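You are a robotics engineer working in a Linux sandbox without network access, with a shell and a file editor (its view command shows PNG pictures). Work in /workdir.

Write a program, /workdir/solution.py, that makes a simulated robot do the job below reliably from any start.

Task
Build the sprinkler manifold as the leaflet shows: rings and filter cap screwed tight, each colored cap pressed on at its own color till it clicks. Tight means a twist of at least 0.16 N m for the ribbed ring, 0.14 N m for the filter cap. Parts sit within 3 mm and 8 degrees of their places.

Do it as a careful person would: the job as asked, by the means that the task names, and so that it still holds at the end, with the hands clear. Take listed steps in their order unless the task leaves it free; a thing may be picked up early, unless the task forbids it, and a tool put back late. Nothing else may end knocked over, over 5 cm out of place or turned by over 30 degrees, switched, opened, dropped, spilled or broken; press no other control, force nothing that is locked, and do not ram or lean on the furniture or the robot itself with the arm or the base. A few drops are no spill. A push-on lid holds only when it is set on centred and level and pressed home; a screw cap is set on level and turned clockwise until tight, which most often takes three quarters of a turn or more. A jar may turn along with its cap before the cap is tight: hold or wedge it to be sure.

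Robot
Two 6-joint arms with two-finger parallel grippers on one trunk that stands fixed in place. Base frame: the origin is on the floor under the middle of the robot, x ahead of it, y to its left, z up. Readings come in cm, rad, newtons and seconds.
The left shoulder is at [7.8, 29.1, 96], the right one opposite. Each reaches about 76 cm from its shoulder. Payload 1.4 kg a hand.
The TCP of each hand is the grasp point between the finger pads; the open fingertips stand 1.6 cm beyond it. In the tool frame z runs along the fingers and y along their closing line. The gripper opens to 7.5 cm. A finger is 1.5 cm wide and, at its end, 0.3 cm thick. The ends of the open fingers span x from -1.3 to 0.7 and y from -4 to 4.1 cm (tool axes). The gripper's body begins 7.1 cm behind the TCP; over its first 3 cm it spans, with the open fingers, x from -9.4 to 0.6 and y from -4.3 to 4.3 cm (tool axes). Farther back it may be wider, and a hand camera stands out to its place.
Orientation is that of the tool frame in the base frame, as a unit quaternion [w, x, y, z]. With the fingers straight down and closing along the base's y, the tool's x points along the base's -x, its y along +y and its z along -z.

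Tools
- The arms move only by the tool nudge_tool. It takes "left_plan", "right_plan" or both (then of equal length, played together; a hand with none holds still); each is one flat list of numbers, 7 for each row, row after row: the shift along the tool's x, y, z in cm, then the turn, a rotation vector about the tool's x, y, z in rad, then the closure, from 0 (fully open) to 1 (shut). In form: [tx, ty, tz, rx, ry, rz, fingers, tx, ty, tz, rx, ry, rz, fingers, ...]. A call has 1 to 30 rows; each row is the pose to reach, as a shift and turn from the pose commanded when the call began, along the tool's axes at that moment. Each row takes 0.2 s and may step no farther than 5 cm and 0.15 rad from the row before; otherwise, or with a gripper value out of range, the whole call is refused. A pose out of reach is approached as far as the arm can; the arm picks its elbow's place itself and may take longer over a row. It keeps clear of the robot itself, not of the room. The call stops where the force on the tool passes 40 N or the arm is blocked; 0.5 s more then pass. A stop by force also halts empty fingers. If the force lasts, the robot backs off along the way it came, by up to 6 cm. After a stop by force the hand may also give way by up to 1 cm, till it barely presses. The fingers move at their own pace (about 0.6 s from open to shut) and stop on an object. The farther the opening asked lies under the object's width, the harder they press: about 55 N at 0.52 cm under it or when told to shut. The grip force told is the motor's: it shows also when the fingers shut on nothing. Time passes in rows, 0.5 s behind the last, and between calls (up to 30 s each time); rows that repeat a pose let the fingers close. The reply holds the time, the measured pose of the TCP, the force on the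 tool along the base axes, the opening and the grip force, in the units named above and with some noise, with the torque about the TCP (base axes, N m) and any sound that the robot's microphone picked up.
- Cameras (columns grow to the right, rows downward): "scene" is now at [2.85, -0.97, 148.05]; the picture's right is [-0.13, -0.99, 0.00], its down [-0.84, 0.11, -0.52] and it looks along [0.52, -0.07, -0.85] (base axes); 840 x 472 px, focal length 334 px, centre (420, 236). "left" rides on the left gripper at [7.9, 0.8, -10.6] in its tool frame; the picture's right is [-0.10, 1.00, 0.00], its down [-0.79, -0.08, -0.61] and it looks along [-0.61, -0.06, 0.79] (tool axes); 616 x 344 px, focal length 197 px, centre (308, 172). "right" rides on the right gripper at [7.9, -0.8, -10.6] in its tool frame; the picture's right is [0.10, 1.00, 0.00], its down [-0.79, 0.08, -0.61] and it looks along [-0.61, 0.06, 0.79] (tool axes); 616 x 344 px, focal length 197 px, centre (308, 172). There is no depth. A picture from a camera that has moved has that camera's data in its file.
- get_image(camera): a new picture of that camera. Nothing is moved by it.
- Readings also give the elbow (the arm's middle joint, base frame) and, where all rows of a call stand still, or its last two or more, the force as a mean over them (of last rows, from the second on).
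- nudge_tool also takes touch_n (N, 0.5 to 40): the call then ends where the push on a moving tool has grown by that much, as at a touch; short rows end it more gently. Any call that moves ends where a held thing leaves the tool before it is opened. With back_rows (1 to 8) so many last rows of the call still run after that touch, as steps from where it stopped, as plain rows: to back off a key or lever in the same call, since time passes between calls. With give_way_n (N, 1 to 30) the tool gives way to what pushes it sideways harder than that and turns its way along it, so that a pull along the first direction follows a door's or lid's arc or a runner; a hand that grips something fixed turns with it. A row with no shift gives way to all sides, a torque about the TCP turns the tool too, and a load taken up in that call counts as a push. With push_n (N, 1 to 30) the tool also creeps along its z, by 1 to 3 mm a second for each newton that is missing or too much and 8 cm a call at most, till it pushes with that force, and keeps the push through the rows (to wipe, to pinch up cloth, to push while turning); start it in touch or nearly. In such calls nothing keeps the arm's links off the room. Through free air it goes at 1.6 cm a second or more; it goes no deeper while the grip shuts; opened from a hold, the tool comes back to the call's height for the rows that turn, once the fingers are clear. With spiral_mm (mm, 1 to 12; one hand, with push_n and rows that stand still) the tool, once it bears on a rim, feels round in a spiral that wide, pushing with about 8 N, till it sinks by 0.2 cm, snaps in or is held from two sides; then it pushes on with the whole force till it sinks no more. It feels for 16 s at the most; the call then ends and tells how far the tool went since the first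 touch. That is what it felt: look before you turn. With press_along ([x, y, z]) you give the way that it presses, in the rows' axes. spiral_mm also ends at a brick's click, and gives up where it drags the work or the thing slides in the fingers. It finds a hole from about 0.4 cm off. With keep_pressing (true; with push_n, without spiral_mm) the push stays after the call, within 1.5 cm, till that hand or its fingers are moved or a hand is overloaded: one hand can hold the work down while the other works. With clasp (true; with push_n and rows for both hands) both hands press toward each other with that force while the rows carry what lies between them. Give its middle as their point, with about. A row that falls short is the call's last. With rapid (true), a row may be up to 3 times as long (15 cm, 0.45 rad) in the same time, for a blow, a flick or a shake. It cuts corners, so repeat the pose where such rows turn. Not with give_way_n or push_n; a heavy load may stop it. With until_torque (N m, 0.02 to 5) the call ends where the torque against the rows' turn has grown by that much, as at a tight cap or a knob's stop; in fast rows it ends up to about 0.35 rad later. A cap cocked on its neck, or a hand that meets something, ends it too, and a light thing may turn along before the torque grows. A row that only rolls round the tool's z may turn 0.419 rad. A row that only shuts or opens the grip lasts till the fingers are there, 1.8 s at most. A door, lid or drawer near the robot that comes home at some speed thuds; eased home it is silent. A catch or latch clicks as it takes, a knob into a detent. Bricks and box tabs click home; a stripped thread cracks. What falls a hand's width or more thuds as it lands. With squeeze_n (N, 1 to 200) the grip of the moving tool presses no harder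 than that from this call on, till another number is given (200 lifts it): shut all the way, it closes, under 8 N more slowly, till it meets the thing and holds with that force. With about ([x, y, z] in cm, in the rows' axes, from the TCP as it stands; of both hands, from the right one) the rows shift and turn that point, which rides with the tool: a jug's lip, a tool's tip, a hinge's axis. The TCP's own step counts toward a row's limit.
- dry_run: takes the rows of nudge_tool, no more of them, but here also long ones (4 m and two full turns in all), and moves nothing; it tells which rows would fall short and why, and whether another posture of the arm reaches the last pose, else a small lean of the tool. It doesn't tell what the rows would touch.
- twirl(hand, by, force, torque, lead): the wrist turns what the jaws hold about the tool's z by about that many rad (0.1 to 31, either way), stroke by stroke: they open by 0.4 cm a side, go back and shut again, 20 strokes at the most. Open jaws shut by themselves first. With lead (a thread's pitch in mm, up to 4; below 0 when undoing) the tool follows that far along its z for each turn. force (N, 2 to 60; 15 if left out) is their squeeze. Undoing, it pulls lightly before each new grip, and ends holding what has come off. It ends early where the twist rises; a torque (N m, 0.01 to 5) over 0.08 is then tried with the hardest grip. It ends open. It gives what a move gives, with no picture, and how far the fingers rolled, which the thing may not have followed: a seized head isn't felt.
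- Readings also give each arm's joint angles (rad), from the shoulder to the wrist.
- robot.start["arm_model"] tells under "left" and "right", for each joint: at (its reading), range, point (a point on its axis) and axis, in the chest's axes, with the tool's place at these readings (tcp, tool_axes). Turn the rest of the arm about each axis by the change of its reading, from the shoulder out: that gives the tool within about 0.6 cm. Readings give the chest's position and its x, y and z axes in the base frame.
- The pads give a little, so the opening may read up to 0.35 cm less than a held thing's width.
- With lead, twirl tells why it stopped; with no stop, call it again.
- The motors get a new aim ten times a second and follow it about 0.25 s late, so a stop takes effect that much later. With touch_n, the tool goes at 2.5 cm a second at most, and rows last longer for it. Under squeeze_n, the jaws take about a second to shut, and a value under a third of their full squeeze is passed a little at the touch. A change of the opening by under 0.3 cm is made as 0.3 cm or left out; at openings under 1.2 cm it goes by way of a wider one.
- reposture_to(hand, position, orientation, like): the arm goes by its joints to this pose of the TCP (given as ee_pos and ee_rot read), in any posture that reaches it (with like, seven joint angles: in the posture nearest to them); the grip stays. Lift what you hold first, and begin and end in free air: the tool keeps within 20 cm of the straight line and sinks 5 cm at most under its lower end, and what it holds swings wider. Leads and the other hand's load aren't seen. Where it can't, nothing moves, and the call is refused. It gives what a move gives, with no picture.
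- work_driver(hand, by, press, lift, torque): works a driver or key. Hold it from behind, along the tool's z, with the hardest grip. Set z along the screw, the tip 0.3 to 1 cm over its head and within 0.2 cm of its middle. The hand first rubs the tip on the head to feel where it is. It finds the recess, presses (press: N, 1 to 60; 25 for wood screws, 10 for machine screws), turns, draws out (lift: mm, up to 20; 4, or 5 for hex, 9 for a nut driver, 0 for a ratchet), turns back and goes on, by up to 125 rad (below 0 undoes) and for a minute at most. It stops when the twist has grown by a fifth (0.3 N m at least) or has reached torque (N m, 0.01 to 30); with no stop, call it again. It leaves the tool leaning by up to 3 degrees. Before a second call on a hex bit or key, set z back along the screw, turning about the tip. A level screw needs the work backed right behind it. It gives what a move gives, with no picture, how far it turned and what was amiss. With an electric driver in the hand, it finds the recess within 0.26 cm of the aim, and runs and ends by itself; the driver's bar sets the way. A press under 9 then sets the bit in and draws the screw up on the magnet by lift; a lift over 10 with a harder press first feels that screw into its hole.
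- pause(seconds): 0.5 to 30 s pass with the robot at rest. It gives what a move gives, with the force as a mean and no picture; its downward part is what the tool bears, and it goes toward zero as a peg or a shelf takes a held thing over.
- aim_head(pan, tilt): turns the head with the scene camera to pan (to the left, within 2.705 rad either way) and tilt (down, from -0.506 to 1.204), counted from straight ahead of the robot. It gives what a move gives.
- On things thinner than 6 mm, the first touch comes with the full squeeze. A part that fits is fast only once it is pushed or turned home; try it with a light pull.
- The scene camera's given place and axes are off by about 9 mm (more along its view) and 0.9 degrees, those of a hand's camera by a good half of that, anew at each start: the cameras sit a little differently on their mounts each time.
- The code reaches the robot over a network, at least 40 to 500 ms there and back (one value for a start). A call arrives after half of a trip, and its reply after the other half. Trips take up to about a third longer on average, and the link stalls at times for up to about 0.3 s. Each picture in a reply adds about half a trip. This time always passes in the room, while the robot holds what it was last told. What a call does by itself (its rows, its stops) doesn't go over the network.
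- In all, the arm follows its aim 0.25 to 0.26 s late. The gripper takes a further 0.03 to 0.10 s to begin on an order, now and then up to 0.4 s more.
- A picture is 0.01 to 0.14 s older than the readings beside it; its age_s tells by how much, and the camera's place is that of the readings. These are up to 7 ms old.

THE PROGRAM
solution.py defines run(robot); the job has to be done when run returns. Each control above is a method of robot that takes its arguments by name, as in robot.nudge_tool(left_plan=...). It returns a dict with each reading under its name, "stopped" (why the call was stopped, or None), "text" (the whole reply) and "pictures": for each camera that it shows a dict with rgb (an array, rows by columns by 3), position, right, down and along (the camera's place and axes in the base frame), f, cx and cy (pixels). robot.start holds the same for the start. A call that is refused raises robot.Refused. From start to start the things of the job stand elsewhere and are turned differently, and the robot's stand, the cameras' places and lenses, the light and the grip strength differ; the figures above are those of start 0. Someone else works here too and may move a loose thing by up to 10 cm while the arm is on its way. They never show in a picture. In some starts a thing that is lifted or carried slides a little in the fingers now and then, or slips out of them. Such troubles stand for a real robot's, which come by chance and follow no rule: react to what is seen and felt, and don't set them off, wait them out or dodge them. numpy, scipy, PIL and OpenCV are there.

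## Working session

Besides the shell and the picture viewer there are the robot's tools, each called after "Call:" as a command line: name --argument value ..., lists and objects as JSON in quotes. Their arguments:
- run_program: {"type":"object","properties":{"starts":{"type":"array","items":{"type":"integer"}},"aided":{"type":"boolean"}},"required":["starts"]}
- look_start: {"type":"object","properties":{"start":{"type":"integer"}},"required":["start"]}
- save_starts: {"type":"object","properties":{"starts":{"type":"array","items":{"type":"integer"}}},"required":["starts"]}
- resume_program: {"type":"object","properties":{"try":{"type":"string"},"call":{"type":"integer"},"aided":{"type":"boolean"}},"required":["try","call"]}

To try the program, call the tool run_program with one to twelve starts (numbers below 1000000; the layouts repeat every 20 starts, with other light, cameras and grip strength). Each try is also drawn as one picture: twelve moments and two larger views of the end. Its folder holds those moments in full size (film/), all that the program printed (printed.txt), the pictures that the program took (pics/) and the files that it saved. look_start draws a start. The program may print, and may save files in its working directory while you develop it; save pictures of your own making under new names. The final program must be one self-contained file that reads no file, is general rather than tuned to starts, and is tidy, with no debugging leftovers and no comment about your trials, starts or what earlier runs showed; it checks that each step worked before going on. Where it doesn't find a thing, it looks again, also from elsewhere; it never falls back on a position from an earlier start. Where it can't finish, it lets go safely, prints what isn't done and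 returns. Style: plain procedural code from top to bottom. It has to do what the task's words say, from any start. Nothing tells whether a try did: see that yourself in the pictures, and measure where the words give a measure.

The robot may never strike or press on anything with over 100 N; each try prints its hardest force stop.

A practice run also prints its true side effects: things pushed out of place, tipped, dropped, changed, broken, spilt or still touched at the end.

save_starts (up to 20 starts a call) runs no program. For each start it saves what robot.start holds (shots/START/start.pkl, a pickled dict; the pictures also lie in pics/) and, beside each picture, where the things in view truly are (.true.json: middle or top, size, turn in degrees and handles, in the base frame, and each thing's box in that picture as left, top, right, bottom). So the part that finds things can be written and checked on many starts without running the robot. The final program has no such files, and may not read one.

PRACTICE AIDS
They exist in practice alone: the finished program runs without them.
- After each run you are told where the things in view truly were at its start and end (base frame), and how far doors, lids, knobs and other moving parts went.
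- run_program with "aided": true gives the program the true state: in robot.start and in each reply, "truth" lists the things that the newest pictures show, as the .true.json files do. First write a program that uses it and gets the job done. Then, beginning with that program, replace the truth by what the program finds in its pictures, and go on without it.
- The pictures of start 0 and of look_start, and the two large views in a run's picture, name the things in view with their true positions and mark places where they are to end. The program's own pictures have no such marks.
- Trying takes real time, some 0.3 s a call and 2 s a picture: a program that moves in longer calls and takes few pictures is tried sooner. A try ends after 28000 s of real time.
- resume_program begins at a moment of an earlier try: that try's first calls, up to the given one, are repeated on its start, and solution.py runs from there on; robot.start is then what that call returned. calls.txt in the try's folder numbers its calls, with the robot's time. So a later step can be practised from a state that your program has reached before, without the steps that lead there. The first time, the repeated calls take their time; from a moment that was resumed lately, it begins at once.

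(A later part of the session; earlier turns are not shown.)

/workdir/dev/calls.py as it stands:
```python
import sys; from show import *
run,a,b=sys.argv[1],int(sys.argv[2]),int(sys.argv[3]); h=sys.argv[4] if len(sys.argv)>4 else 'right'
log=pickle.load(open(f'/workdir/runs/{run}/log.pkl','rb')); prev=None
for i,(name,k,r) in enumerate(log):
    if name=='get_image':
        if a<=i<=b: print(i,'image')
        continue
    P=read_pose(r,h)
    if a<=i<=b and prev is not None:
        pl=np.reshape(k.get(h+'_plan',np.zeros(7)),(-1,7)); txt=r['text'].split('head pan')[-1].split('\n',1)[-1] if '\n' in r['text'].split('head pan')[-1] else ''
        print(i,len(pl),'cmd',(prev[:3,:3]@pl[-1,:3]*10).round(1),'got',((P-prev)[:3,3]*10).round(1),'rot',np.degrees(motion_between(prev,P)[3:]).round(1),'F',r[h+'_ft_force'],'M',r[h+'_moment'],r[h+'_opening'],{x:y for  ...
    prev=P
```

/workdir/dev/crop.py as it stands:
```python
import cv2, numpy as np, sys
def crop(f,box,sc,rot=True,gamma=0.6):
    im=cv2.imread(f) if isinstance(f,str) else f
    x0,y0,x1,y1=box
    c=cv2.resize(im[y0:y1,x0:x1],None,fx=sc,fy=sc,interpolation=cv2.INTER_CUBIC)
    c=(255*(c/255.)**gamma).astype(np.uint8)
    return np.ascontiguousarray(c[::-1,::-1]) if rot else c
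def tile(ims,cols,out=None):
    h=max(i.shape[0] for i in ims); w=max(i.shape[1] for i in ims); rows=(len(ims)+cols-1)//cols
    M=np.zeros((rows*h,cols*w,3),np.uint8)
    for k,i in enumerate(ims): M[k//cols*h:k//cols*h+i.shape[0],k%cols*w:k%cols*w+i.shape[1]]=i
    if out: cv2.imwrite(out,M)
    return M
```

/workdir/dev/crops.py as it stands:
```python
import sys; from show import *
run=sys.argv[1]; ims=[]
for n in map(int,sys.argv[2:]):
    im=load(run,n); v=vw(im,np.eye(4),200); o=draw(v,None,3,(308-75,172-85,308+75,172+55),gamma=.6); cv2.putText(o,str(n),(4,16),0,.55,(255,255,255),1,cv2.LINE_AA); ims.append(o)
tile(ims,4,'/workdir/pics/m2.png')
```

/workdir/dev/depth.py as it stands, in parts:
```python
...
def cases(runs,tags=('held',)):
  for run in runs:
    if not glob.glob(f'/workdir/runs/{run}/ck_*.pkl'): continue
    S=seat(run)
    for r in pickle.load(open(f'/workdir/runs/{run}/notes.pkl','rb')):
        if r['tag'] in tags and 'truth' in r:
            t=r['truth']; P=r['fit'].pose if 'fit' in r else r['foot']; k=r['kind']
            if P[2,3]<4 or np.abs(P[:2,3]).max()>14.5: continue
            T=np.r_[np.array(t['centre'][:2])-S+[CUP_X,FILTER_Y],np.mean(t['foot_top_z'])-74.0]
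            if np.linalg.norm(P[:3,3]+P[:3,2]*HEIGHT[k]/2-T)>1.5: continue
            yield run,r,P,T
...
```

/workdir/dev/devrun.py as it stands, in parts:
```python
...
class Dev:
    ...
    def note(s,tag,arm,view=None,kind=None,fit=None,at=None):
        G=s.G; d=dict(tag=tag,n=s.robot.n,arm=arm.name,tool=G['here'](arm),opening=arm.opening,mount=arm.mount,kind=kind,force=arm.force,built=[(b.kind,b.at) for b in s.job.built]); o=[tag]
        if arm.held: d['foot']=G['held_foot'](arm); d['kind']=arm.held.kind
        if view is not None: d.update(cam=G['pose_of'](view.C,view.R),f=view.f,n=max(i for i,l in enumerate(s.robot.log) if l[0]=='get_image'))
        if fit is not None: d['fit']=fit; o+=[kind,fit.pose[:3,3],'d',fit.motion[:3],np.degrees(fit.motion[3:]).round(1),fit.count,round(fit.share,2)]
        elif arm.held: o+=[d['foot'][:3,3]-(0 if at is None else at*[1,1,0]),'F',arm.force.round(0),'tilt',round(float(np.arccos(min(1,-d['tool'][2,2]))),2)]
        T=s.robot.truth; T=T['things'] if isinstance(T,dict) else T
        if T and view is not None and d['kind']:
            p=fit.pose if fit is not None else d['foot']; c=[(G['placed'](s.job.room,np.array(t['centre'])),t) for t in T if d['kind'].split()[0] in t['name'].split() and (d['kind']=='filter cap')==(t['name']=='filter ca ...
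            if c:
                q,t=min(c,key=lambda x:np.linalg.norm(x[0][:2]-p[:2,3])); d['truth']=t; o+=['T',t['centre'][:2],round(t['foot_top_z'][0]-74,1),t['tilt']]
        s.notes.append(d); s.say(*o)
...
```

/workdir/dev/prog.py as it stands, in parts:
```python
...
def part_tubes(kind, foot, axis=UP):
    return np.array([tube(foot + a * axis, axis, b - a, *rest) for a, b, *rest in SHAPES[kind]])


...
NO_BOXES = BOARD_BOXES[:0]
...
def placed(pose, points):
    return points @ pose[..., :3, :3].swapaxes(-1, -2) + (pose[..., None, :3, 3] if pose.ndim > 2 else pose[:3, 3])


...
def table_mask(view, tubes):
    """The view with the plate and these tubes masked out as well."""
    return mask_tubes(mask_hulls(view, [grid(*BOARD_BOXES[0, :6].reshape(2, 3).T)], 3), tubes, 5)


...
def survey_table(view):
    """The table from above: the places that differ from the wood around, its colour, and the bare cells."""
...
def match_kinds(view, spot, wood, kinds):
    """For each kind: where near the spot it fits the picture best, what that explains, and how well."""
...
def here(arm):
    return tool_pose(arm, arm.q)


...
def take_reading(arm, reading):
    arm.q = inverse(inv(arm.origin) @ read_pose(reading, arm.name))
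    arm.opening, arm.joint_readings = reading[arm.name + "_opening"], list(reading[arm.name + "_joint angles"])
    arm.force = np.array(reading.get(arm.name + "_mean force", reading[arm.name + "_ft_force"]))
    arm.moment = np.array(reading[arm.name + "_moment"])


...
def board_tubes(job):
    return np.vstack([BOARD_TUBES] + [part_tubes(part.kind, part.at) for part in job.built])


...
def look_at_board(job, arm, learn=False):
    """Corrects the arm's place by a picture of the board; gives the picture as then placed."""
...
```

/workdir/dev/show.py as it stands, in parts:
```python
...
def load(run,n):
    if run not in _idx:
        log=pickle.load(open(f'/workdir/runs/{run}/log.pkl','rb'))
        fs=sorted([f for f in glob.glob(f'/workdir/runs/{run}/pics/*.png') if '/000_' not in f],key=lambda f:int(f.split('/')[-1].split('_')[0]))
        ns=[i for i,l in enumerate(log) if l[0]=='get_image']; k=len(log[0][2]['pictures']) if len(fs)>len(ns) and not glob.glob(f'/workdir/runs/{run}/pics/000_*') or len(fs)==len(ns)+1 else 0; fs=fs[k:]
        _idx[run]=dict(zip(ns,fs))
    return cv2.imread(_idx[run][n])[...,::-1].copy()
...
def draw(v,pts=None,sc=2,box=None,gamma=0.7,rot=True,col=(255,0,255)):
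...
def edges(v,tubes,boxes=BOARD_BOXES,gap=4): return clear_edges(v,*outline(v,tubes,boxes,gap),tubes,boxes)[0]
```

View /workdir/pics/m1.png

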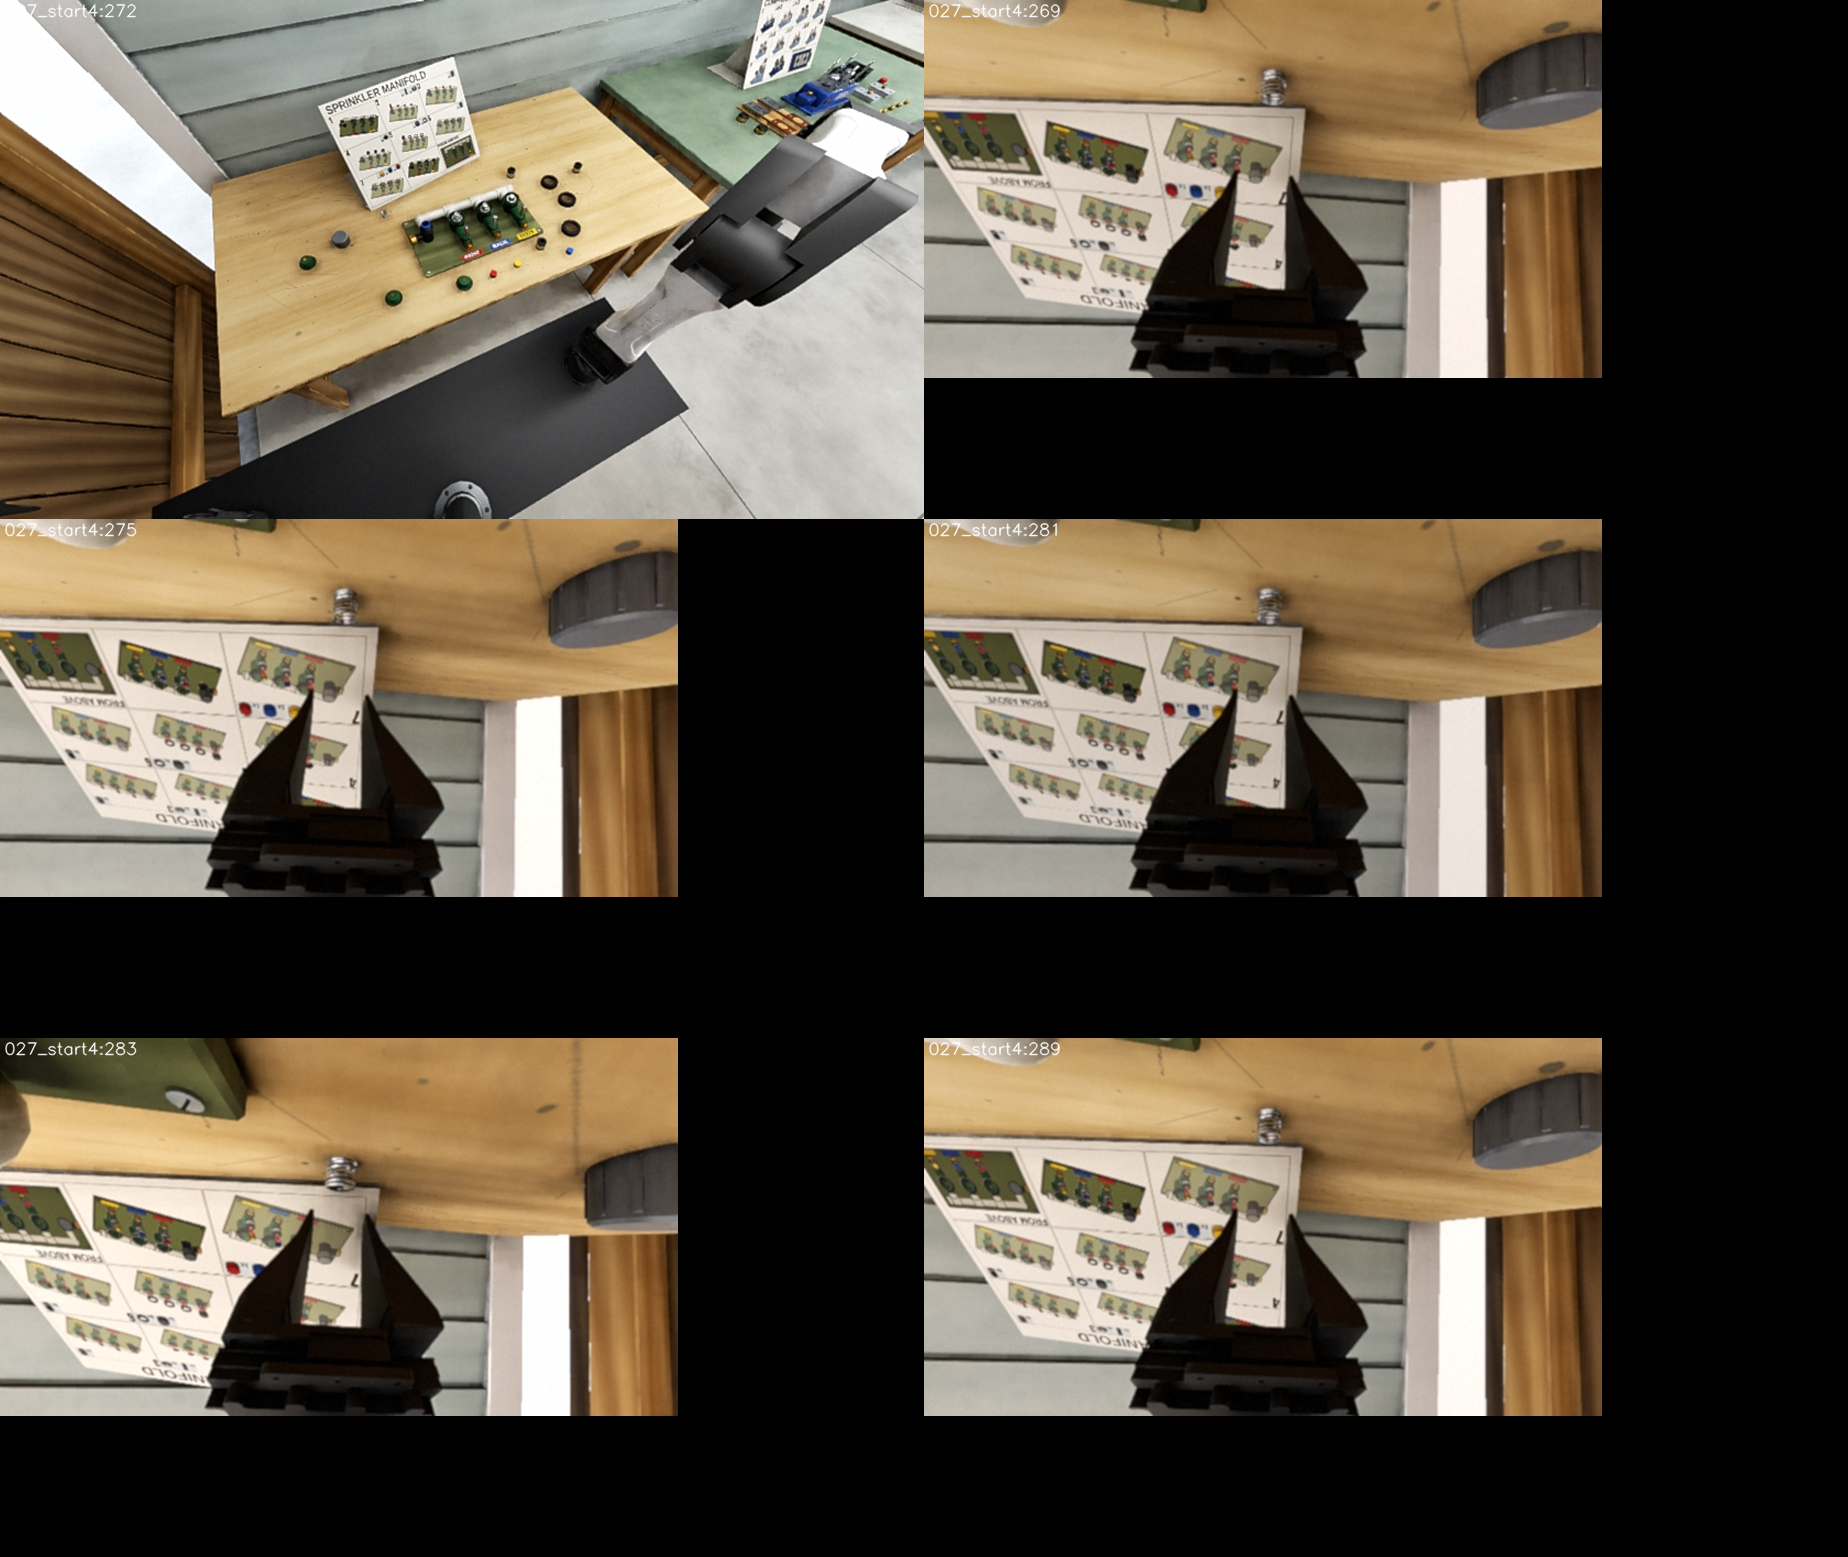

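```bash
cd /workdir/dev; cat show.py harness.py | cut -c1-240
```

```text
import sys; sys.path.insert(0,'/workdir/dev')
from prog import *
from crop import tile
import pickle,json,glob
np.set_printoptions(precision=2,suppress=True,linewidth=200)
_idx={}
def load(run,n):
    if run not in _idx:
        log=pickle.load(open(f'/workdir/runs/{run}/log.pkl','rb'))
        fs=sorted([f for f in glob.glob(f'/workdir/runs/{run}/pics/*.png') if '/000_' not in f],key=lambda f:int(f.split('/')[-1].split('_')[0]))
        ns=[i for i,l in enumerate(log) if l[0]=='get_image']; k=len(log[0][2]['pictures']) if len(fs)>len(ns) and not glob.glob(f'/workdir/runs/{run}/pics/000_*') or len(fs)==len(ns)+1 else 0; fs=fs[k:]
        _idx[run]=dict(zip(ns,fs))
    return cv2.imread(_idx[run][n])[...,::-1].copy()
def vw(rgb,cam,f):
    h,w=rgb.shape[:2]
    return SimpleNamespace(rgb=rgb.astype(np.float32),f=f,centre=np.array([w/2,h/2]),C=cam[:3,3],R=cam[:3,:3],hidden=np.zeros((h,w),np.uint8))
def draw(v,pts=None,sc=2,box=None,gamma=0.7,rot=True,col=(255,0,255)):
    h,w=v.rgb.shape[:2]; x0,y0,x1,y1=box or (0,0,w,h)
    im=cv2.warpAffine(v.rgb,np.array([[sc,0,-sc*x0+(sc-1)/2],[0,sc,-sc*y0+(sc-1)/2.]]),(int((x1-x0)*sc),int((y1-y0)*sc)),flags=cv2.INTER_CUBIC)
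    im=np.ascontiguousarray((255*(np.clip(im,0,255)/255)**gamma).astype(np.uint8)[...,::-1])
    for P,c in (pts if isinstance(pts,list) else [(pts,col)]):
        if P is None or len(P)==0: continue
        for u in (project(v,P)-[x0,y0])*sc-0.5:
            if np.abs(u).max()<5000: cv2.circle(im,tuple(int(round(a*4)) for a in u),4,c,-1,cv2.LINE_AA,2)
    return np.ascontiguousarray(im[::-1,::-1]) if rot else im
def edges(v,tubes,boxes=BOARD_BOXES,gap=4): return clear_edges(v,*outline(v,tubes,boxes,gap),tubes,boxes)[0]
"""Development only: logs every call of the robot."""
import pickle, time, numpy as np
class Logged:
    def __init__(s, robot):
        s._r=robot; s.start=robot.start; s.Refused=robot.Refused; s.log=[('start',{},s.slim(robot.start))]; s.t0=time.time(); s.t=robot.start.get('t',0); s.truth=robot.start.get('truth')
    def slim(s,rep):
        o=dict(rep); o.pop('arm_model',None)
        o['pictures']={c:{k:v for k,v in p.items() if k!='rgb'} for c,p in (rep.get('pictures') or {}).items()}
        return o
    def __getattr__(s,name):
        f=getattr(s._r,name)
        def g(**k):
            rep=f(**k); s.log.append((name,k,s.slim(rep))); s.t=rep.get('t',s.t); s.truth=rep.get('truth',s.truth); return rep
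        return g
    @property
    def n(s): return len(s.log)-1
    def save(s): pickle.dump(s.log,open('log.pkl','wb'))
```

```bash
cd /workdir/dev; cat > replay.py <<'EOF'
from show import *
import os
_logs={}
def job_at(run,n):
    best=None
    for f in glob.glob(f'/workdir/runs/{run}/ck_*.pkl'):
        j,b=pickle.load(open(f,'rb'))
        if b>=n and (best is None or b<best[1]): best=(j,b)
    if best is None: best=max((pickle.load(open(f,'rb')) for f in glob.glob(f'/workdir/runs/{run}/ck_*.pkl')),key=lambda x:x[1])
    j=best[0]; j.note=j.say=j.event=lambda *a,**k:None
    return j
def replay(run,n,job=None):
    if run not in _logs: _logs[run]=pickle.load(open(f'/workdir/runs/{run}/log.pkl','rb'))
    log=_logs[run]; job=job or job_at(run,n); name,k,r=log[n]; arm=job.arms[k['camera']]
    p=dict(r['pictures'][arm.name],rgb=load(run,n))
    take_reading(arm,[l[2] for l in log[:n] if l[0]!='get_image'][-1]); arm.trim=np.zeros(6); arm.held=None
    job.robot=SimpleNamespace(get_image=lambda camera:dict(text='',pictures={camera:p}))
    return job,arm,look_at_board(job,arm)
def truth(run,n,job,kind):
    log=_logs[run]; T=[l[2]['truth'] for l in log[:n+1] if l[2].get('truth')][-1]; T=T['things'] if isinstance(T,dict) else T
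    return [placed(job.room,np.array(t['centre'])) for t in T if kind.split()[0] in t['name'].split()]
EOF
cat > t1.py <<'EOF'
from replay import *
for n in (269,275,281,283,289):
    job,arm,view=replay('027_start4',n); near=np.array([15.73,21.78,0])
    print(n,here(arm)[:3,3],arm.trim,truth('027_start4',n,job,'spring'))
    v=table_mask(view,board_tubes(job)); spots,wood,_=survey_table(v)
    for s in [near]+[s for s in spots if np.linalg.norm(s-near)<3.5]:
        print('   ',s,[(m.at,round(m.share,2),round(m.strength,2)) for m in match_kinds(v,s,wood,['spring'])])
print(job.walls[-1][:3],job.walls[0][:3])
EOF
python3 t1.py
```

```text
269 [14.94 21.59  8.3 ] [0. 0. 0. 0. 0. 0.] [array([1.53, 3.53, 4.96]), array([15.52, 21.1 , -0.64]), array([ 1.18, -5.17,  4.96])]
    [15.73 21.78  0.  ] [(array([18.39, 22.33,  0.  ]), np.float32(0.5), np.float32(1.4))]
275 [14.92 21.8   8.24] [0. 0. 0. 0. 0. 0.] [array([1.53, 3.53, 4.96]), array([15.52, 21.1 , -0.64])]
    [15.73 21.78  0.  ] [(array([19.09, 22.37,  0.  ]), np.float32(0.47), np.float32(1.35))]
    [14.75 21.75  0.  ] [(array([19.28, 22.22,  0.  ]), np.float32(0.47), np.float32(1.35))]
281 [14.93 21.82  8.28] [0. 0. 0. 0. 0. 0.] [array([1.53, 3.53, 4.96]), array([15.52, 21.1 , -0.64])]
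    [15.73 21.78  0.  ] [(array([17.83, 21.98,  0.  ]), np.float32(0.53), np.float32(1.41))]
283 [16.77 21.96  4.24] [0. 0. 0. 0. 0. 0.] [array([1.53, 3.53, 4.96]), array([15.52, 21.1 , -0.64])]
    [15.73 21.78  0.  ] [(array([16.6 , 21.86,  0.  ]), np.float32(0.6), np.float32(1.59))]
    [14.25 21.75  0.  ] [(array([18.08, 22.15,  0.  ]), np.float32(0.52), np.float32(1.5))]
289 [14.96 21.83  8.19] [0. 0. 0. 0. 0. 0.] [array([1.53, 3.53, 4.96]), array([15.52, 21.1 , -0.64])]
    [15.73 21.78  0.  ] [(array([18.45, 22.04,  0.  ]), np.float32(0.51), np.float32(1.39))]
    [14.75 21.75  0.  ] [(array([19.26, 22.21,  0.  ]), np.float32(0.48), np.float32(1.41))]
[np.float64(18.88), np.float64(28.0), 0] [np.float64(28.12), np.float64(-14.0), 0]
```

```bash
cd /workdir/dev; cat > t1.py <<'EOF'
from replay import *
ims=[]
for n in (269,281,283):
    job,arm,view=replay('027_start4',n); near=np.array([15.73,21.78,0])
    print(arm.q, np.degrees(arm.errors[6:12]), arm.errors[:3], len(arm.sightings))
    ims.append(draw(view,[(edges(view,board_tubes(job)),(0,255,255)),(edges(view,part_tubes('spring',near),NO_BOXES,2),(255,0,255)),(edges(view,part_tubes('filter cap',[p.at for p in job.loose if p.kind=='filter cap'][0]),NO_BOXES,3),(255,0,255))],1.5,(0,0,616,200)))
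tile(ims,1,'/workdir/pics/m1.png')
print(np.array([s[0] for s in arm.sightings]))
EOF
python3 t1.py
```

```text
[0.4  1.17 0.82 0.35 0.24 0.21] [ 0.7   1.35 -0.01 -0.61  0.66  2.27] [0.06 0.05 1.41] 12
[0.4  1.18 0.81 0.35 0.24 0.21] [ 0.7   1.35 -0.01 -0.61  0.66  2.27] [0.06 0.05 1.41] 12
[0.39 1.38 0.57 0.39 0.24 0.2 ] [ 0.7   1.35 -0.01 -0.61  0.66  2.27] [0.06 0.05 1.41] 12
[[-0.06  0.1   1.73  1.01 -0.   -0.  ]
 [-0.37  0.04  1.99  0.74 -0.35 -0.72]
 [ 0.23  0.02  2.03  0.72  0.32  0.64]
 [-0.07  0.72  1.17  1.11 -0.01 -0.04]
 [-0.07 -0.46  2.64  0.33 -0.02 -0.04]
 [-0.09  0.44  1.64  0.49 -0.07 -0.13]
 [ 0.28  0.94  0.84  1.14 -0.03 -0.04]
 [ 0.1   0.93  1.03  1.02 -0.02 -0.05]
 [-0.08  0.75  1.36  0.71 -0.01 -0.03]
 [-0.26  0.59  1.71  0.26 -0.02 -0.06]
 [ 0.1   0.92  1.04  0.99 -0.    0.04]
 [-0.08  0.89  1.08  0.98 -0.01 -0.04]]
```

View /workdir/pics/m1.png

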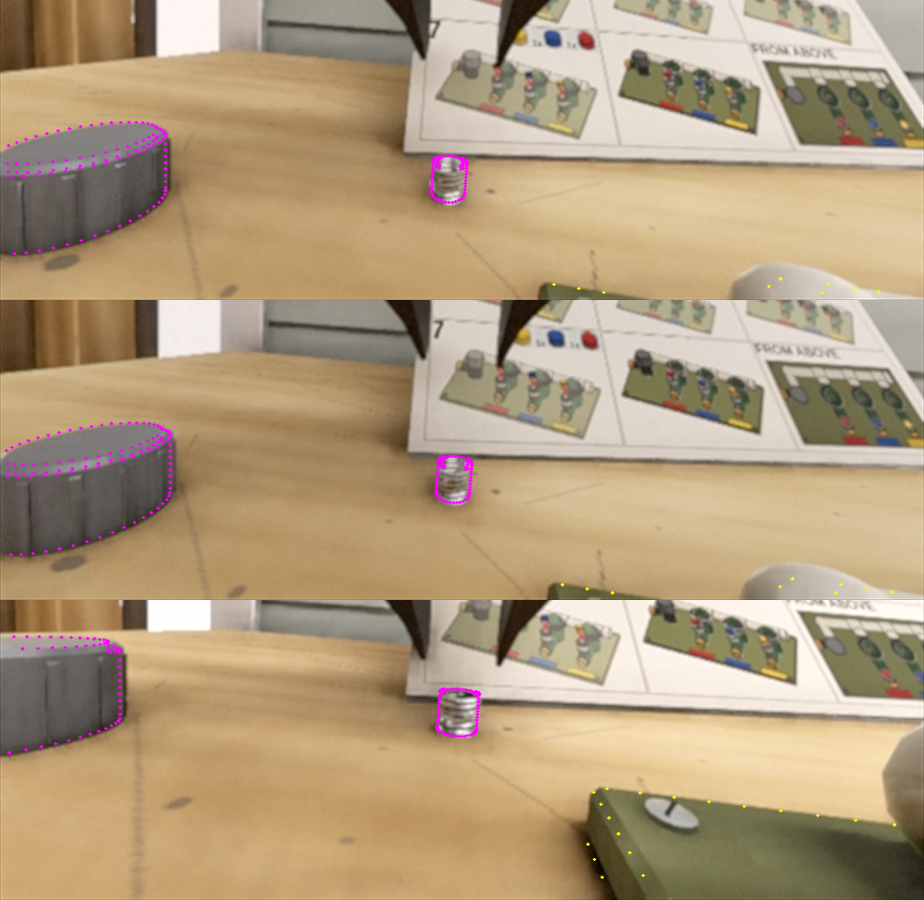

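```bash
cd /workdir/dev; awk '/checkpoint 12/,/checkpoint 13/' ../runs/027_start8/notes.txt | cut -c1-190 | head -24; python3 calls.py 027_start8 617 640 right 100 | cut -c1-200; grep -h "landed\|started" ../runs/027_start*/notes.txt | cut -c1-120 | paste - - | awk '{print}' | cut -c1-220
```

```text
604 == checkpoint 12 t 953.9
604 take ring right [ -9.13 -26.2    0.  ] 0.1
606 renew True [ 0.   -0.02  0.02]
607 table ring [ -9.12 -26.15   0.  ] d [-0.07  0.    0.  ] [-0. -0.  0.] 188 0.82 T [38.2, -45.5] 0.0 0
609 table ring [ -9.19 -26.17   0.01] d [-0.06 -0.02  0.01] [-0. -0. -0.] 157 0.71 T [38.2, -45.5] 0.0 0
612 table ring [ -9.15 -26.2   -0.  ] d [ 0.03 -0.03 -0.  ] [-0.  0.  0.] 118 0.55 T [38.2, -45.5] 0.0 0
615 held ring [ -9.2  -26.17   1.9 ] d [ 0.    0.03 -0.03] [-0.6 -1.3 -0. ] 139 0.81 T [38.1, -45.4] 1.9 0
617 held ring [ 1.77 -4.5   9.48] d [-0.03 -0.03  0.01] [ 0.2 -0.8 -0. ] 103 0.62 T [48.9, -23.7] 5.6 0
628 landed [-0.06 -0.06  6.52] F [5. 1. 5.] tilt 0.06 T [48.9, -23.7] 5.6 0
629 started [-0.01  0.05  6.28] F [ 4.  0. -0.] tilt 0.06
635 stroke 2.7 20 21 -0.01 0.0 4.35 [4. 0. 1.]
639 stroke 4.8 20 21 -0.03 0.05 4.4 [ 4. -0.  4.]
643 !! False stopped in row 2 (right hand): the torque grew by the amount asked; the commanded pose is now the measured one 'stopped in row 2 (right hand): the torque grew by the amount aske
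644 stroke 4.8 0 21 0.0 0.52 4.54 [-7. -0. -0.]
647 placed ring [ 1.74 -4.21  5.45] d [0.14 0.18 0.  ] [-0. -0. -0.] 23 0.15 T [48.9, -23.7] 5.6 0
647 likeness 0.06
649 placed ring [ 1.56 -4.4   5.45] d [-0.04 -0.01 -0.  ] [ 0. -0. -0.] 16 0.08 T [48.9, -23.7] 5.6 0
649 likeness 0.02
650 recover 6.53 None
652 renew True [ 0.   -0.04 -0.01]
653 stock [('red cap', -13, -15), ('yellow cap', -18, -10), ('ring', 5, -26), ('coil', 19, -29), ('blue cap', -17, -21), ('coil', -18, -34), ('coil', -15, -40)]
653 take ring right [  4.97 -25.55   0.  ] 0.1
655 table ring [  4.93 -25.35  -0.01] d [ 0.05  0.02 -0.01] [-0. -0. -0.] 186 0.83 T [52.2, -44.7] 0.0 0
657 table ring [  4.92 -25.4   -0.  ] d [-0.01 -0.05 -0.  ] [ 0. -0. -0.] 179 0.81 T [52.2, -44.7] 0.0 0
617 image
618 3 cmd [ 0.2  0.7 -7.7] got [-0.1  0.7 -8.1] rot [-0.4  0.8  0.2] F [-1.6, 0.5, 0.7] M [0.02, 0.0, -0.02] 5.48  
619 3 cmd [-0.6  0.3 -0.4] got [-1.1  0.1 -1.1] rot [-0.   0.2 -0. ] F [1.7, 0.9, 0.1] M [0.01, 0.02, 0.01] 5.48  
620 4 cmd [  0.7  -0.3 -19.6] got [  1.4   0.9 -18.8] rot [ 0.  -0.1  0. ] F [-0.9, -0.1, 0.6] M [0.01, 0.03, 0.0] 5.48  
621 3 cmd [-0.7 -0.2 -0.5] got [-0.9 -0.5 -1.3] rot [0. 0. 0.] F [4.1, -0.2, 1.0] M [0.01, 0.04, 0.03] 5.48  
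622 image
623 3 cmd [0.6 0.9 1.3] got [0.  0.7 0.1] rot [-0.   0.1 -0. ] F [-0.9, -0.1, -0.3] M [0.05, -0.04, -0.02] 5.48  
624 3 cmd [-0.3  0.1  0.6] got [0.1 0.  0. ] rot [ 0.  -0.1  0.1] F [0.2, 0.2, -0.8] M [0.0, -0.01, 0.01] 5.48  
625 3 cmd [-0.1  0.   0.2] got [-1.   0.2  0.7] rot [-0.   0.1  0. ] F [2.7, 0.1, -1.2] M [0.01, 0.01, -0.02] 5.48  
626 3 cmd [ 0.  0. -2.] got [-0.2 -0.6 -0.7] rot [ 0.   0.  -0.1] F [4.2, 0.6, 2.1] M [0.03, -0.03, 0.01] 5.48  
627 3 cmd [ 0.  0. -2.] got [-0.1  0.1 -0.4] rot [0. 0. 0.] F [5.1, 1.1, 3.9] M [0.07, -0.08, 0.01] 5.48  
628 image
629 8 cmd [0.9 1.1 0.4] got [ 0.8  2.2 -2.1] rot [ -0.5   0.6 -34. ] F [3.6, 0.7, 0.6] M [-0.03, -0.01, 0.04] 5.48  
630 4 cmd [-0.  0.  0.] got [ 0.2 -0.7  0.5] rot [ 0.1 -0.1 -0.4] F [2.3, 0.8, -0.1] M [0.01, -0.02, 0.01] 6.48  
631 11 cmd [-0.1 -1.3  1.7] got [-0.4 -1.8  3.4] rot [ 0.7  3.  34.2] F [1.0, 0.3, 0.9] M [0.01, -0.01, 0.0] 6.48  
632 image
633 12 cmd [ 0.7 -1.4 -6.1] got [ 1.6 -0.8 -6.9] rot [ 1.  -1.1 57.4] F [-3.6, -1.4, -0.6] M [0.01, 0.0, -0.03] 6.48  
634 5 cmd [ 0. -0. -0.] got [-0.2 -0.1 -0.3] rot [ 0.   0.  -0.1] F [0.4, -0.2, 0.3] M [0.0, -0.01, -0.01] 4.35 {'squeeze_n': 22} 
635 21 cmd [0.3 3.2 0.5] got [-0.7  3.3  1.6] rot [  -1.8    3.1 -113.9] F [6.5, 0.5, 1.2] M [-0.03, 0.01, 0.0] 4.35 {'until_torque': 0.33} 
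636 4 cmd [0. 0. 0.] got [-0.8  0.5 -0.3] rot [ 0.2 -0.1 -0. ] F [0.2, 0.0, -1.0] M [0.01, 0.02, 0.0] 6.45  
637 21 cmd [-0.3 -3.2 -1.5] got [-0.6 -3.9 -4.1] rot [  1.9  -2.8 113.9] F [3.3, 0.3, 0.1] M [0.01, 0.01, -0.03] 6.45  
638 5 cmd [-0.  0.  0.] got [ 1.8 -0.2  2. ] rot [-0.  -0.4  0.1] F [0.3, -0.2, 1.1] M [-0.01, 0.02, -0.03] 4.4 {'squeeze_n': 22} 
639 21 cmd [0.3 3.2 0.5] got [0.1 4.  1.6] rot [  -1.7    2.6 -113.8] F [2.5, -0.2, 3.1] M [-0.04, -0.1, 0.05] 4.4 {'until_torque': 0.33} 
640 4 cmd [-0. -0.  0.] got [-0.1  0.3  0.4] rot [0.  0.1 0. ] F [-0.7, 0.2, 0.6] M [-0.02, 0.0, 0.01] 6.51  
514 landed [-0.02 -0.03  6.03] F [-3.  1.  5.] tilt 0.93 T [54.1, -6.1] 5.8 3	515 started [-0.12 -0.1   6.03] F [-6.  3.  2.] tilt 0.94
583 landed [0.02 0.01 6.02] F [4. 2. 8.] tilt 0.23 T [54.0, -15.0] 6.0 0	584 started [-0.02  0.04  5.98] F [-2. -1.  6.] tilt 0.23
644 landed [-0.03  0.06  6.2 ] F [3. 0. 5.] tilt 0.28 T [53.9, -23.7] 6.2 1	645 started [0.04 0.09 6.21] F [-5. -1. -0.] tilt 0.29
702 landed [-0.   -0.    6.42] F [2. 1. 6.] tilt 0.33 T [53.8, -32.4] 6.5 1	703 started [0.12 0.1  6.13] F [-3. -0. -0.] tilt 0.34
503 landed [-0.01 -0.11  6.17] F [2. 1. 4.] tilt 0.45 T [49.1, -11.0] 2.2 0	504 started [ 0.17 -0.12  6.16] F [-3. -3.  1.] tilt 0.46
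560 landed [-0.09 -0.03  6.16] F [-1. -1.  5.] tilt 0.12 T [48.8, -20.0] 5.6 0	561 started [-0.06 -0.04  6.14] F [ 2. -0.  6.] tilt 0.12
620 landed [-0.    0.02  6.12] F [3. 0. 5.] tilt 0.08 T [49.0, -28.7] 5.6 0	621 started [-0.01  0.01  6.07] F [ 2. -0.  5.] tilt 0.08
701 landed [-0.08  0.02  6.17] F [ 5. -1.  8.] tilt 0.1 T [48.8, -37.4] 5.6 0	702 started [-0.03 -0.03  6.16] F [ 1. -0.  5.] tilt 0.1
474 landed [-0.04  0.09  6.29] F [3. 1. 4.] tilt 0.45 T [54.1, -1.0] 2.2 0	475 started [-0.01 -0.04  6.33] F [-5. -4.  0.] tilt 0.45
531 landed [-0.03 -0.04  6.12] F [6. 3. 4.] tilt 0.25 T [53.9, -10.0] 5.6 0	532 started [-0.01 -0.08  6.12] F [-0.  0.  1.] tilt 0.25
592 landed [-0.05 -0.06  6.6 ] F [-3. -1.  4.] tilt 0.2 T [54.0, -18.7] 6.5 0	593 started [ 0.   -0.12  6.28] F [5. 1. 2.] tilt 0.2
652 landed [-0.03  0.01  6.08] F [ 3. -0.  8.] tilt 0.35 T [54.0, -27.3] 5.6 0	653 started [-0.02 -0.04  6.06] F [-5. -1.  7.] tilt 0.35
522 landed [-0.03  0.02  5.88] F [-3.  2.  5.] tilt 0.49 T [54.0, -1.0] 2.2 0	523 started [ 0.12 -0.04  5.86] F [-6.  4.  3.] tilt 0.49
588 landed [0.2  0.11 6.19] F [5. 3. 6.] tilt 0.25 T [54.0, -10.0] 5.9 3	589 started [0.18 0.12 6.18] F [-4. -2.  2.] tilt 0.25
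649 landed [-0.02 -0.01  6.11] F [2. 1. 7.] tilt 0.19 T [54.0, -18.7] 6.0 0	650 started [-0.    0.04  6.1 ] F [-6. -2.  5.] tilt 0.19
714 landed [0.05 0.03 6.02] F [-0. -0.  5.] tilt 0.4 T [54.0, -27.4] 6.0 0	715 started [0.08 0.05 6.  ] F [-4. -0.  3.] tilt 0.4
487 landed [ 0.15 -0.06  6.25] F [ 3. -4.  5.] tilt 0.48 T [49.1, -6.0] 2.2 0	488 started [0.13 0.05 6.24] F [-5.  4. -0.] tilt 0.48
554 landed [ 0.12 -0.14  6.19] F [1. 0. 4.] tilt 0.12 T [49.1, -15.1] 6.1 2	555 started [ 0.   -0.02  5.99] F [-0. -2.  1.] tilt 0.11
628 landed [-0.06 -0.06  6.52] F [5. 1. 5.] tilt 0.06 T [48.9, -23.7] 5.6 0	629 started [-0.01  0.05  6.28] F [ 4.  0. -0.] tilt 0.06
675 landed [0.04 0.03 6.03] F [2. 1. 4.] tilt 0.08 T [49.0, -23.7] 6.0 0	676 started [0.06 0.05 5.99] F [2. 0. 3.] tilt 0.07
```

```bash
cd /workdir/dev; python3 crops.py 027_start8 617 622 628 632 554 558 675 679; python3 - <<'EOF'
import pickle,numpy as np
log=pickle.load(open('/workdir/runs/027_start8/log.pkl','rb'))
for i in range(626,636):
    T=log[i][2].get('truth'); T=T['things'] if isinstance(T,dict) else T
    print(i,log[i][0],[(t['centre'],t['foot_top_z'],t['tilt']) for t in T or [] if 'ring' in t['name'].split()], log[i][2]['text'].split('head pan')[-1].split('\n',1)[-1][:100] if i in(630,631) else '')
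print(np.reshape(log[631][1]['right_plan'],(-1,7)).round(2))
EOF
```

```text
626 nudge_tool [([48.9, -23.8, 81.3], [80.5, 82.2], 2), ([52.2, -44.7, 74.7], [74.0, 75.5], 0), ([49.0, -15.0, 80.1], [79.4, 80.9], 0)] 
627 nudge_tool [([48.8, -23.8, 81.3], [80.5, 82.2], 2), ([52.2, -44.7, 74.7], [74.0, 75.5], 0), ([49.0, -15.0, 80.1], [79.4, 80.9], 0)] 
628 get_image [([48.8, -23.8, 81.3], [80.5, 82.2], 2), ([52.2, -44.7, 74.7], [74.0, 75.5], 0), ([49.0, -15.0, 80.1], [79.4, 80.9], 0)] 
629 nudge_tool [([48.9, -23.5, 81.0], [80.2, 81.8], 2), ([52.2, -44.7, 74.7], [74.0, 75.5], 0), ([49.0, -15.0, 80.1], [79.4, 80.9], 0)] 
630 nudge_tool [([51.0, -28.8, 78.1], [75.0, 81.2], 108), ([52.2, -44.7, 74.7], [74.0, 75.5], 0), ([49.0, -15.0, 80.1], [79.4, 80.9], 0)] , tilt: [-0.18, 1.052]
631 nudge_tool [([51.0, -28.8, 78.1], [75.0, 81.2], 108), ([52.2, -44.7, 74.7], [74.0, 75.5], 0), ([49.0, -15.0, 80.1], [79.4, 80.9], 0)] , tilt: [-0.18, 1.052]
632 get_image [([51.0, -28.8, 78.1], [75.0, 81.2], 108), ([52.2, -44.7, 74.7], [74.0, 75.5], 0), ([49.0, -15.0, 80.1], [79.4, 80.9], 0)] 
633 nudge_tool [([51.0, -28.8, 78.1], [75.0, 81.2], 108), ([52.2, -44.7, 74.7], [74.0, 75.5], 0), ([49.0, -15.0, 80.1], [79.4, 80.9], 0)] 
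634 nudge_tool [([51.0, -28.8, 78.1], [75.0, 81.2], 108), ([52.2, -44.7, 74.7], [74.0, 75.5], 0), ([49.0, -15.0, 80.1], [79.4, 80.9], 0)] 
635 nudge_tool [([51.0, -28.8, 78.1], [75.0, 81.2], 108), ([52.2, -44.7, 74.7], [74.0, 75.5], 0), ([49.0, -15.0, 80.1], [79.4, 80.9], 0)] 
[[-0.12  0.05 -3.29 -0.   -0.   -0.    0.13]
 [-0.16  0.07 -5.3  -0.    0.   -0.04  0.13]
 [-0.11  0.04 -5.3  -0.    0.02 -0.14  0.13]
 [-0.08  0.   -5.3  -0.    0.03 -0.25  0.13]
 [-0.09 -0.02 -5.3  -0.01  0.04 -0.35  0.13]
 [-0.13 -0.04 -5.29 -0.01  0.05 -0.45  0.13]
 [-0.2  -0.05 -5.27 -0.02  0.06 -0.55  0.13]
 [-0.18 -0.07 -3.46 -0.02  0.06 -0.6   0.13]
 [-0.06 -0.12 -0.17 -0.02  0.06 -0.6   0.13]
 [-0.06 -0.12 -0.17 -0.02  0.06 -0.6   0.13]
 [-0.06 -0.12 -0.17 -0.02  0.06 -0.6   0.13]]
```

View /workdir/pics/m2.png

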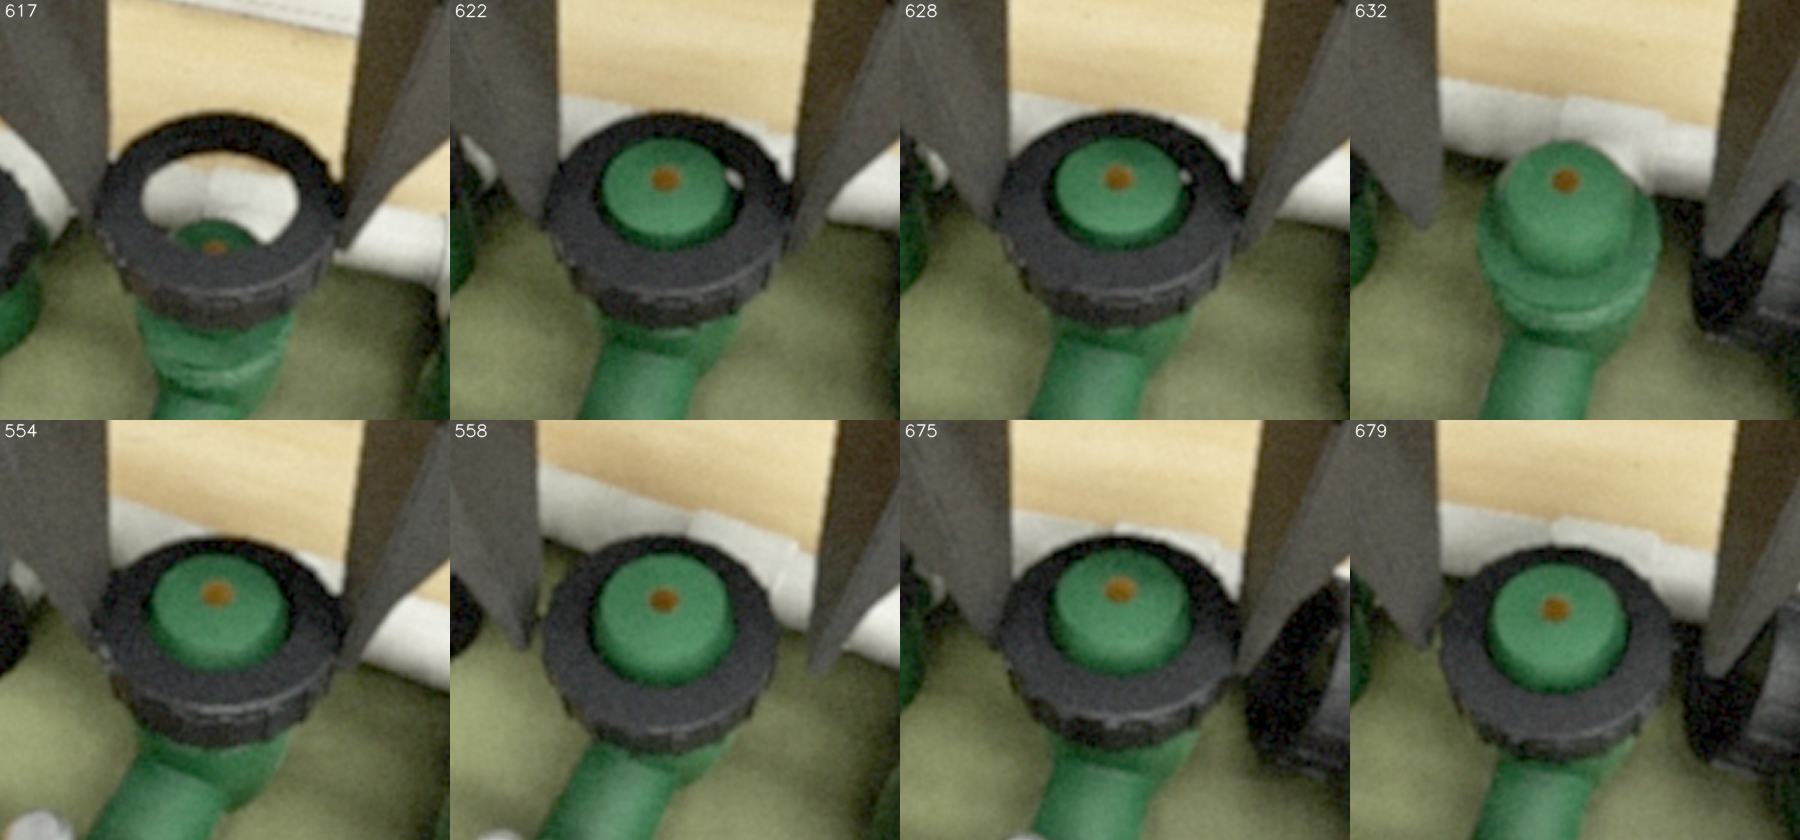

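```bash
cd /workdir/dev; python3 summ.py 027_start11 027_start5 027_start13 027_start7| cut -c1-330; awk '/checkpoint 14/,/checkpoint 16/' ../runs/027_start11/notes.txt | grep -v "table\|stock" | cut -c1-150 | head -40
```

```text
## 027_start11
   |0@5 Lr6 TscrR0.2 .. P0.88 |1@67 TdiaR0.15 . P0.85 |2@105 Ll6 TdiaL0.1 down TdiaR0.1 . P0.78 |3@169 TdiaL0.3 down TdiaR0.1 . P0.83
   |4@221 TsprR0.1 REC TsprR0.1 . P0.85 |5@260 TsprR0.15 . P0.69 |6@292 TsprR0.05 . P0.65
   |7@330 TbonR0.1 . P0.82 |8@363 TbonL0.5 down TbonR0.1 . P0.72 |9@419 TbonL0.75 down TbonR0.1 . P0.92
   |10@472 TfilR0.45 s13.6/0.54 P0.68 |11@538 TrinR0.1 s13.6/0.46 P0.76 |12@595 TrinR0.1 s13.2/0.6 P0.8 |13@655 TrinR0.85 down TrinR0.1 s13.2/0.46 P0.68
   |14@741 TcoiR0.0 . P0.94 |15@770 TcoiR0.4 ! the force on the tool changed by as much as was a . ! the force on the tool changed by as much as was a . ! the force on the tool changed by as much as was a . REC down TcoiR0.0 . P0.83 |16@869 TcoiR0.9 down TcoiR0.0 . P0.87
   |17@922 TredR0.05 .  P0.97 |18@955 TbluR0.05 .  P0.92 |19@1001 TyelR0.05 .  P0.98 1044 end 0
## 027_start5
   |0@5 Ll6 TscrL0.45 . P0.78 |1@57 Lr6 TdiaR0.35 @ . P0.87 |2@97 TdiaL0.4 down TdiaR0.2 . P0.87 |3@164 TdiaL0.75 down TdiaR0.45 . P0.88
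   |4@217 TsprR0.25 . P0.73 |5@249 TsprR0.2 . P0.83 |6@283 TsprR0.25 . P0.81
   |7@316 TbonL0.1 down TbonR0.25 . P0.91 |8@366 TbonL0.8 down TbonR0.45 . P0.87 |9@433 RAKE TbonL0.95 down TbonR0.2 . P0.86
   |10@495 TfilL0.5 s13.2/0.49 P0.75 |11@557 TrinR0.25 s14.1/0.52 P0.79 |12@623 TrinR0.2 s13.2/0.33 P0.69 |13@689 TrinR0.4 s13.5/0.57 P0.74
   |14@749 TcoiR0.15 . P0.93 |15@784 TcoiR0.1 . P0.91 |16@818 RAKE TcoiR0.95 down TcoiR0.05 . P0.94
   |17@878 TredR0.2 REC down TredR0.2 .  P0.97 |18@939 TbluR0.1 .  P0.97 |19@975 TyelR0.1 .  P1.0 1013 end 0
## 027_start13
   |0@5 Ll6 TscrL0.5 . P0.75 |1@52 TdiaL0.0 down Lr6 TdiaR0.2 . P0.85 |2@118 TdiaL0.4 down TdiaR0.2 . P0.86 |3@178 TdiaL0.8 down TdiaR0.15 . P0.85
   |4@228 TsprR0.25 . P0.82 |5@259 TsprR0.2 . P0.84 |6@291 TsprR0.2 @ . P0.75
   |7@319 TbonR0.3 . P0.89 |8@350 TbonL0.0 down TbonR0.2 . P0.78 |9@400 TbonL0.55 down TbonR0.2 . P0.83
   |10@453 TfilR0.45 s13.6/0.43 P0.68 |11@509 TrinR0.25 s13.7/0.54 P0.54 |12@566 TrinR0.2 s13.7/0.48 P0.81 |13@627 TrinR0.35 s13.7/0.49 P0.75
   |14@687 TcoiR0.25 . P0.9 |15@721 TcoiR0.55 . P0.95 |16@755 TcoiR0.5 down TcoiR0.05 . P0.9
   |17@806 TredR0.2 .  P0.99 |18@845 TbluR0.15 .  P0.9 |19@884 TyelR0.1 .  P1.0 933 end 0
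## 027_start7
   |0@5 Lr6 TscrR0.35 . P0.01 LIKE0.04 P0.02 LIKE0.02 REC !short
741 == checkpoint 14 t 1343.8
741 take coil right [-17.17 -36.18   0.  ] 0.0
743 renew True [ 0.01 -0.01  0.04]
751 held coil [-17.29 -36.13   1.97] d [-0.03  0.07  0.14] [ 1.  1. -0.] 167 0.84 T [30.2, -60.4] 1.8 0
753 held coil [-4.55  4.34 10.1 ] d [-0.06 -0.02  0.08] [-0.5  1.3  0. ] 141 0.73 T [42.9, -20.0] 10.1 1
757 above [-0.02 -0.02  8.95] F [-0.  0. -0.] tilt 0.05
767 seen [-0.   -0.04  4.89] F [-1. -1.  7.] tilt 0.05 T [43.0, -20.0] 4.8 3
770 placed coil [-4.29  4.3   4.8 ] d [ 0.11 -0.01 -0.  ] [-0.  0.  0.] 220 0.94 T [43.1, -20.0] 4.8 0
770 likeness 0.86
770 == checkpoint 15 t 1386.5
770 take coil right [  8.87 -30.68   0.  ] 0.4
781 held coil [  9.13 -30.77   2.32] d [-0.08  0.05  0.4 ] [-0.2 -0.5 -0. ] 74 0.44 T [56.3, -54.9] 0.3 1
783 held coil [-3.98 -4.34  9.74] d [ 0.2   0.01 -0.19] [ 0.   0.1 -0. ] 60 0.43 T [43.0, -28.7] 8.0 1
790 above [0.37 0.06 9.03] F [2. 0. 0.] tilt 0.41
795 !! False stopped in row 7 (right hand): the force on the tool changed by as much as was asked; the commanded pose now lies on the row's line, as f
797 seen [0.44 0.02 6.54] F [-3. -0.  6.] tilt 0.42 T [43.0, -28.7] 4.8 3
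799 renew True [-0.01  0.01 -0.03]
800 held coil [-3.86 -4.37  9.12] d [ 0.18  0.01 -0.14] [0.  0.1 0. ] 59 0.42 T [42.9, -28.7] 7.5 2
804 above [0.51 0.04 9.05] F [ 4.  0. -1.] tilt 0.42
809 !! False stopped in row 7 (right hand): the force on the tool changed by as much as was asked; the commanded pose now lies on the row's line, as f
811 seen [0.64 0.02 6.4 ] F [-3. -0.  7.] tilt 0.43 T [43.0, -28.7] 4.8 2
813 renew True [-0.01  0.01 -0.03]
814 held coil [-3.53 -4.34  8.91] d [ 0.33  0.03 -0.26] [ 0.   0.9 -0. ] 59 0.41 T [42.9, -28.7] 7.6 2
818 above [ 0.81 -0.01  9.07] F [ 2.  1. -1.] tilt 0.44
823 !! False stopped in row 8 (right hand): the force on the tool changed by as much as was asked; the commanded pose now lies on the row's line, as f
825 seen [1.02 0.05 6.17] F [-2. -1.  8.] tilt 0.46 T [43.0, -28.7] 4.8 2
827 renew True [-0.01  0.03 -0.03]
828 held coil [-3.19 -4.28  9.02] d [ 0.29  0.06 -0.2 ] [0.  0.9 0. ] 55 0.38 T [42.9, -28.7] 7.9 1
832 recover 2.52 True
835 held coil [-11.43  24.26   1.92] d [-0.29 -0.27  0.34] [-0.7  0.8 -0. ] 63 0.38 T [35.6, -0.5] 0.3 1
837 down [-10.79  24.88   1.01] F [-4. -4. 18.] tilt 0.42
841 take coil right [-11.48  24.21   0.  ] 0.0
851 held coil [-11.34  24.14   1.73] d [ 0.02  0.02 -0.1 ] [-1.3  1.3 -0. ] 153 0.79 T [36.0, -0.1] 1.8 0
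853 held coil [-4.51 -4.38 10.2 ] d [ 0.    0.   -0.02] [-0.1  0.7 -0. ] 138 0.76 T [42.9, -28.7] 10.1 2
856 above [0.01 0.02 9.02] F [ 0.  0. -0.] tilt 0.05
866 seen [-0.01  0.    4.86] F [-0. -0.  7.] tilt 0.04 T [43.0, -28.7] 4.8 2
869 placed coil [-4.29 -4.38  4.8 ] d [0.11 0.01 0.  ] [-0.  0. -0.] 183 0.83 T [43.1, -28.7] 4.8 0
869 likeness 0.82
869 == checkpoint 16 t 1529.8
```

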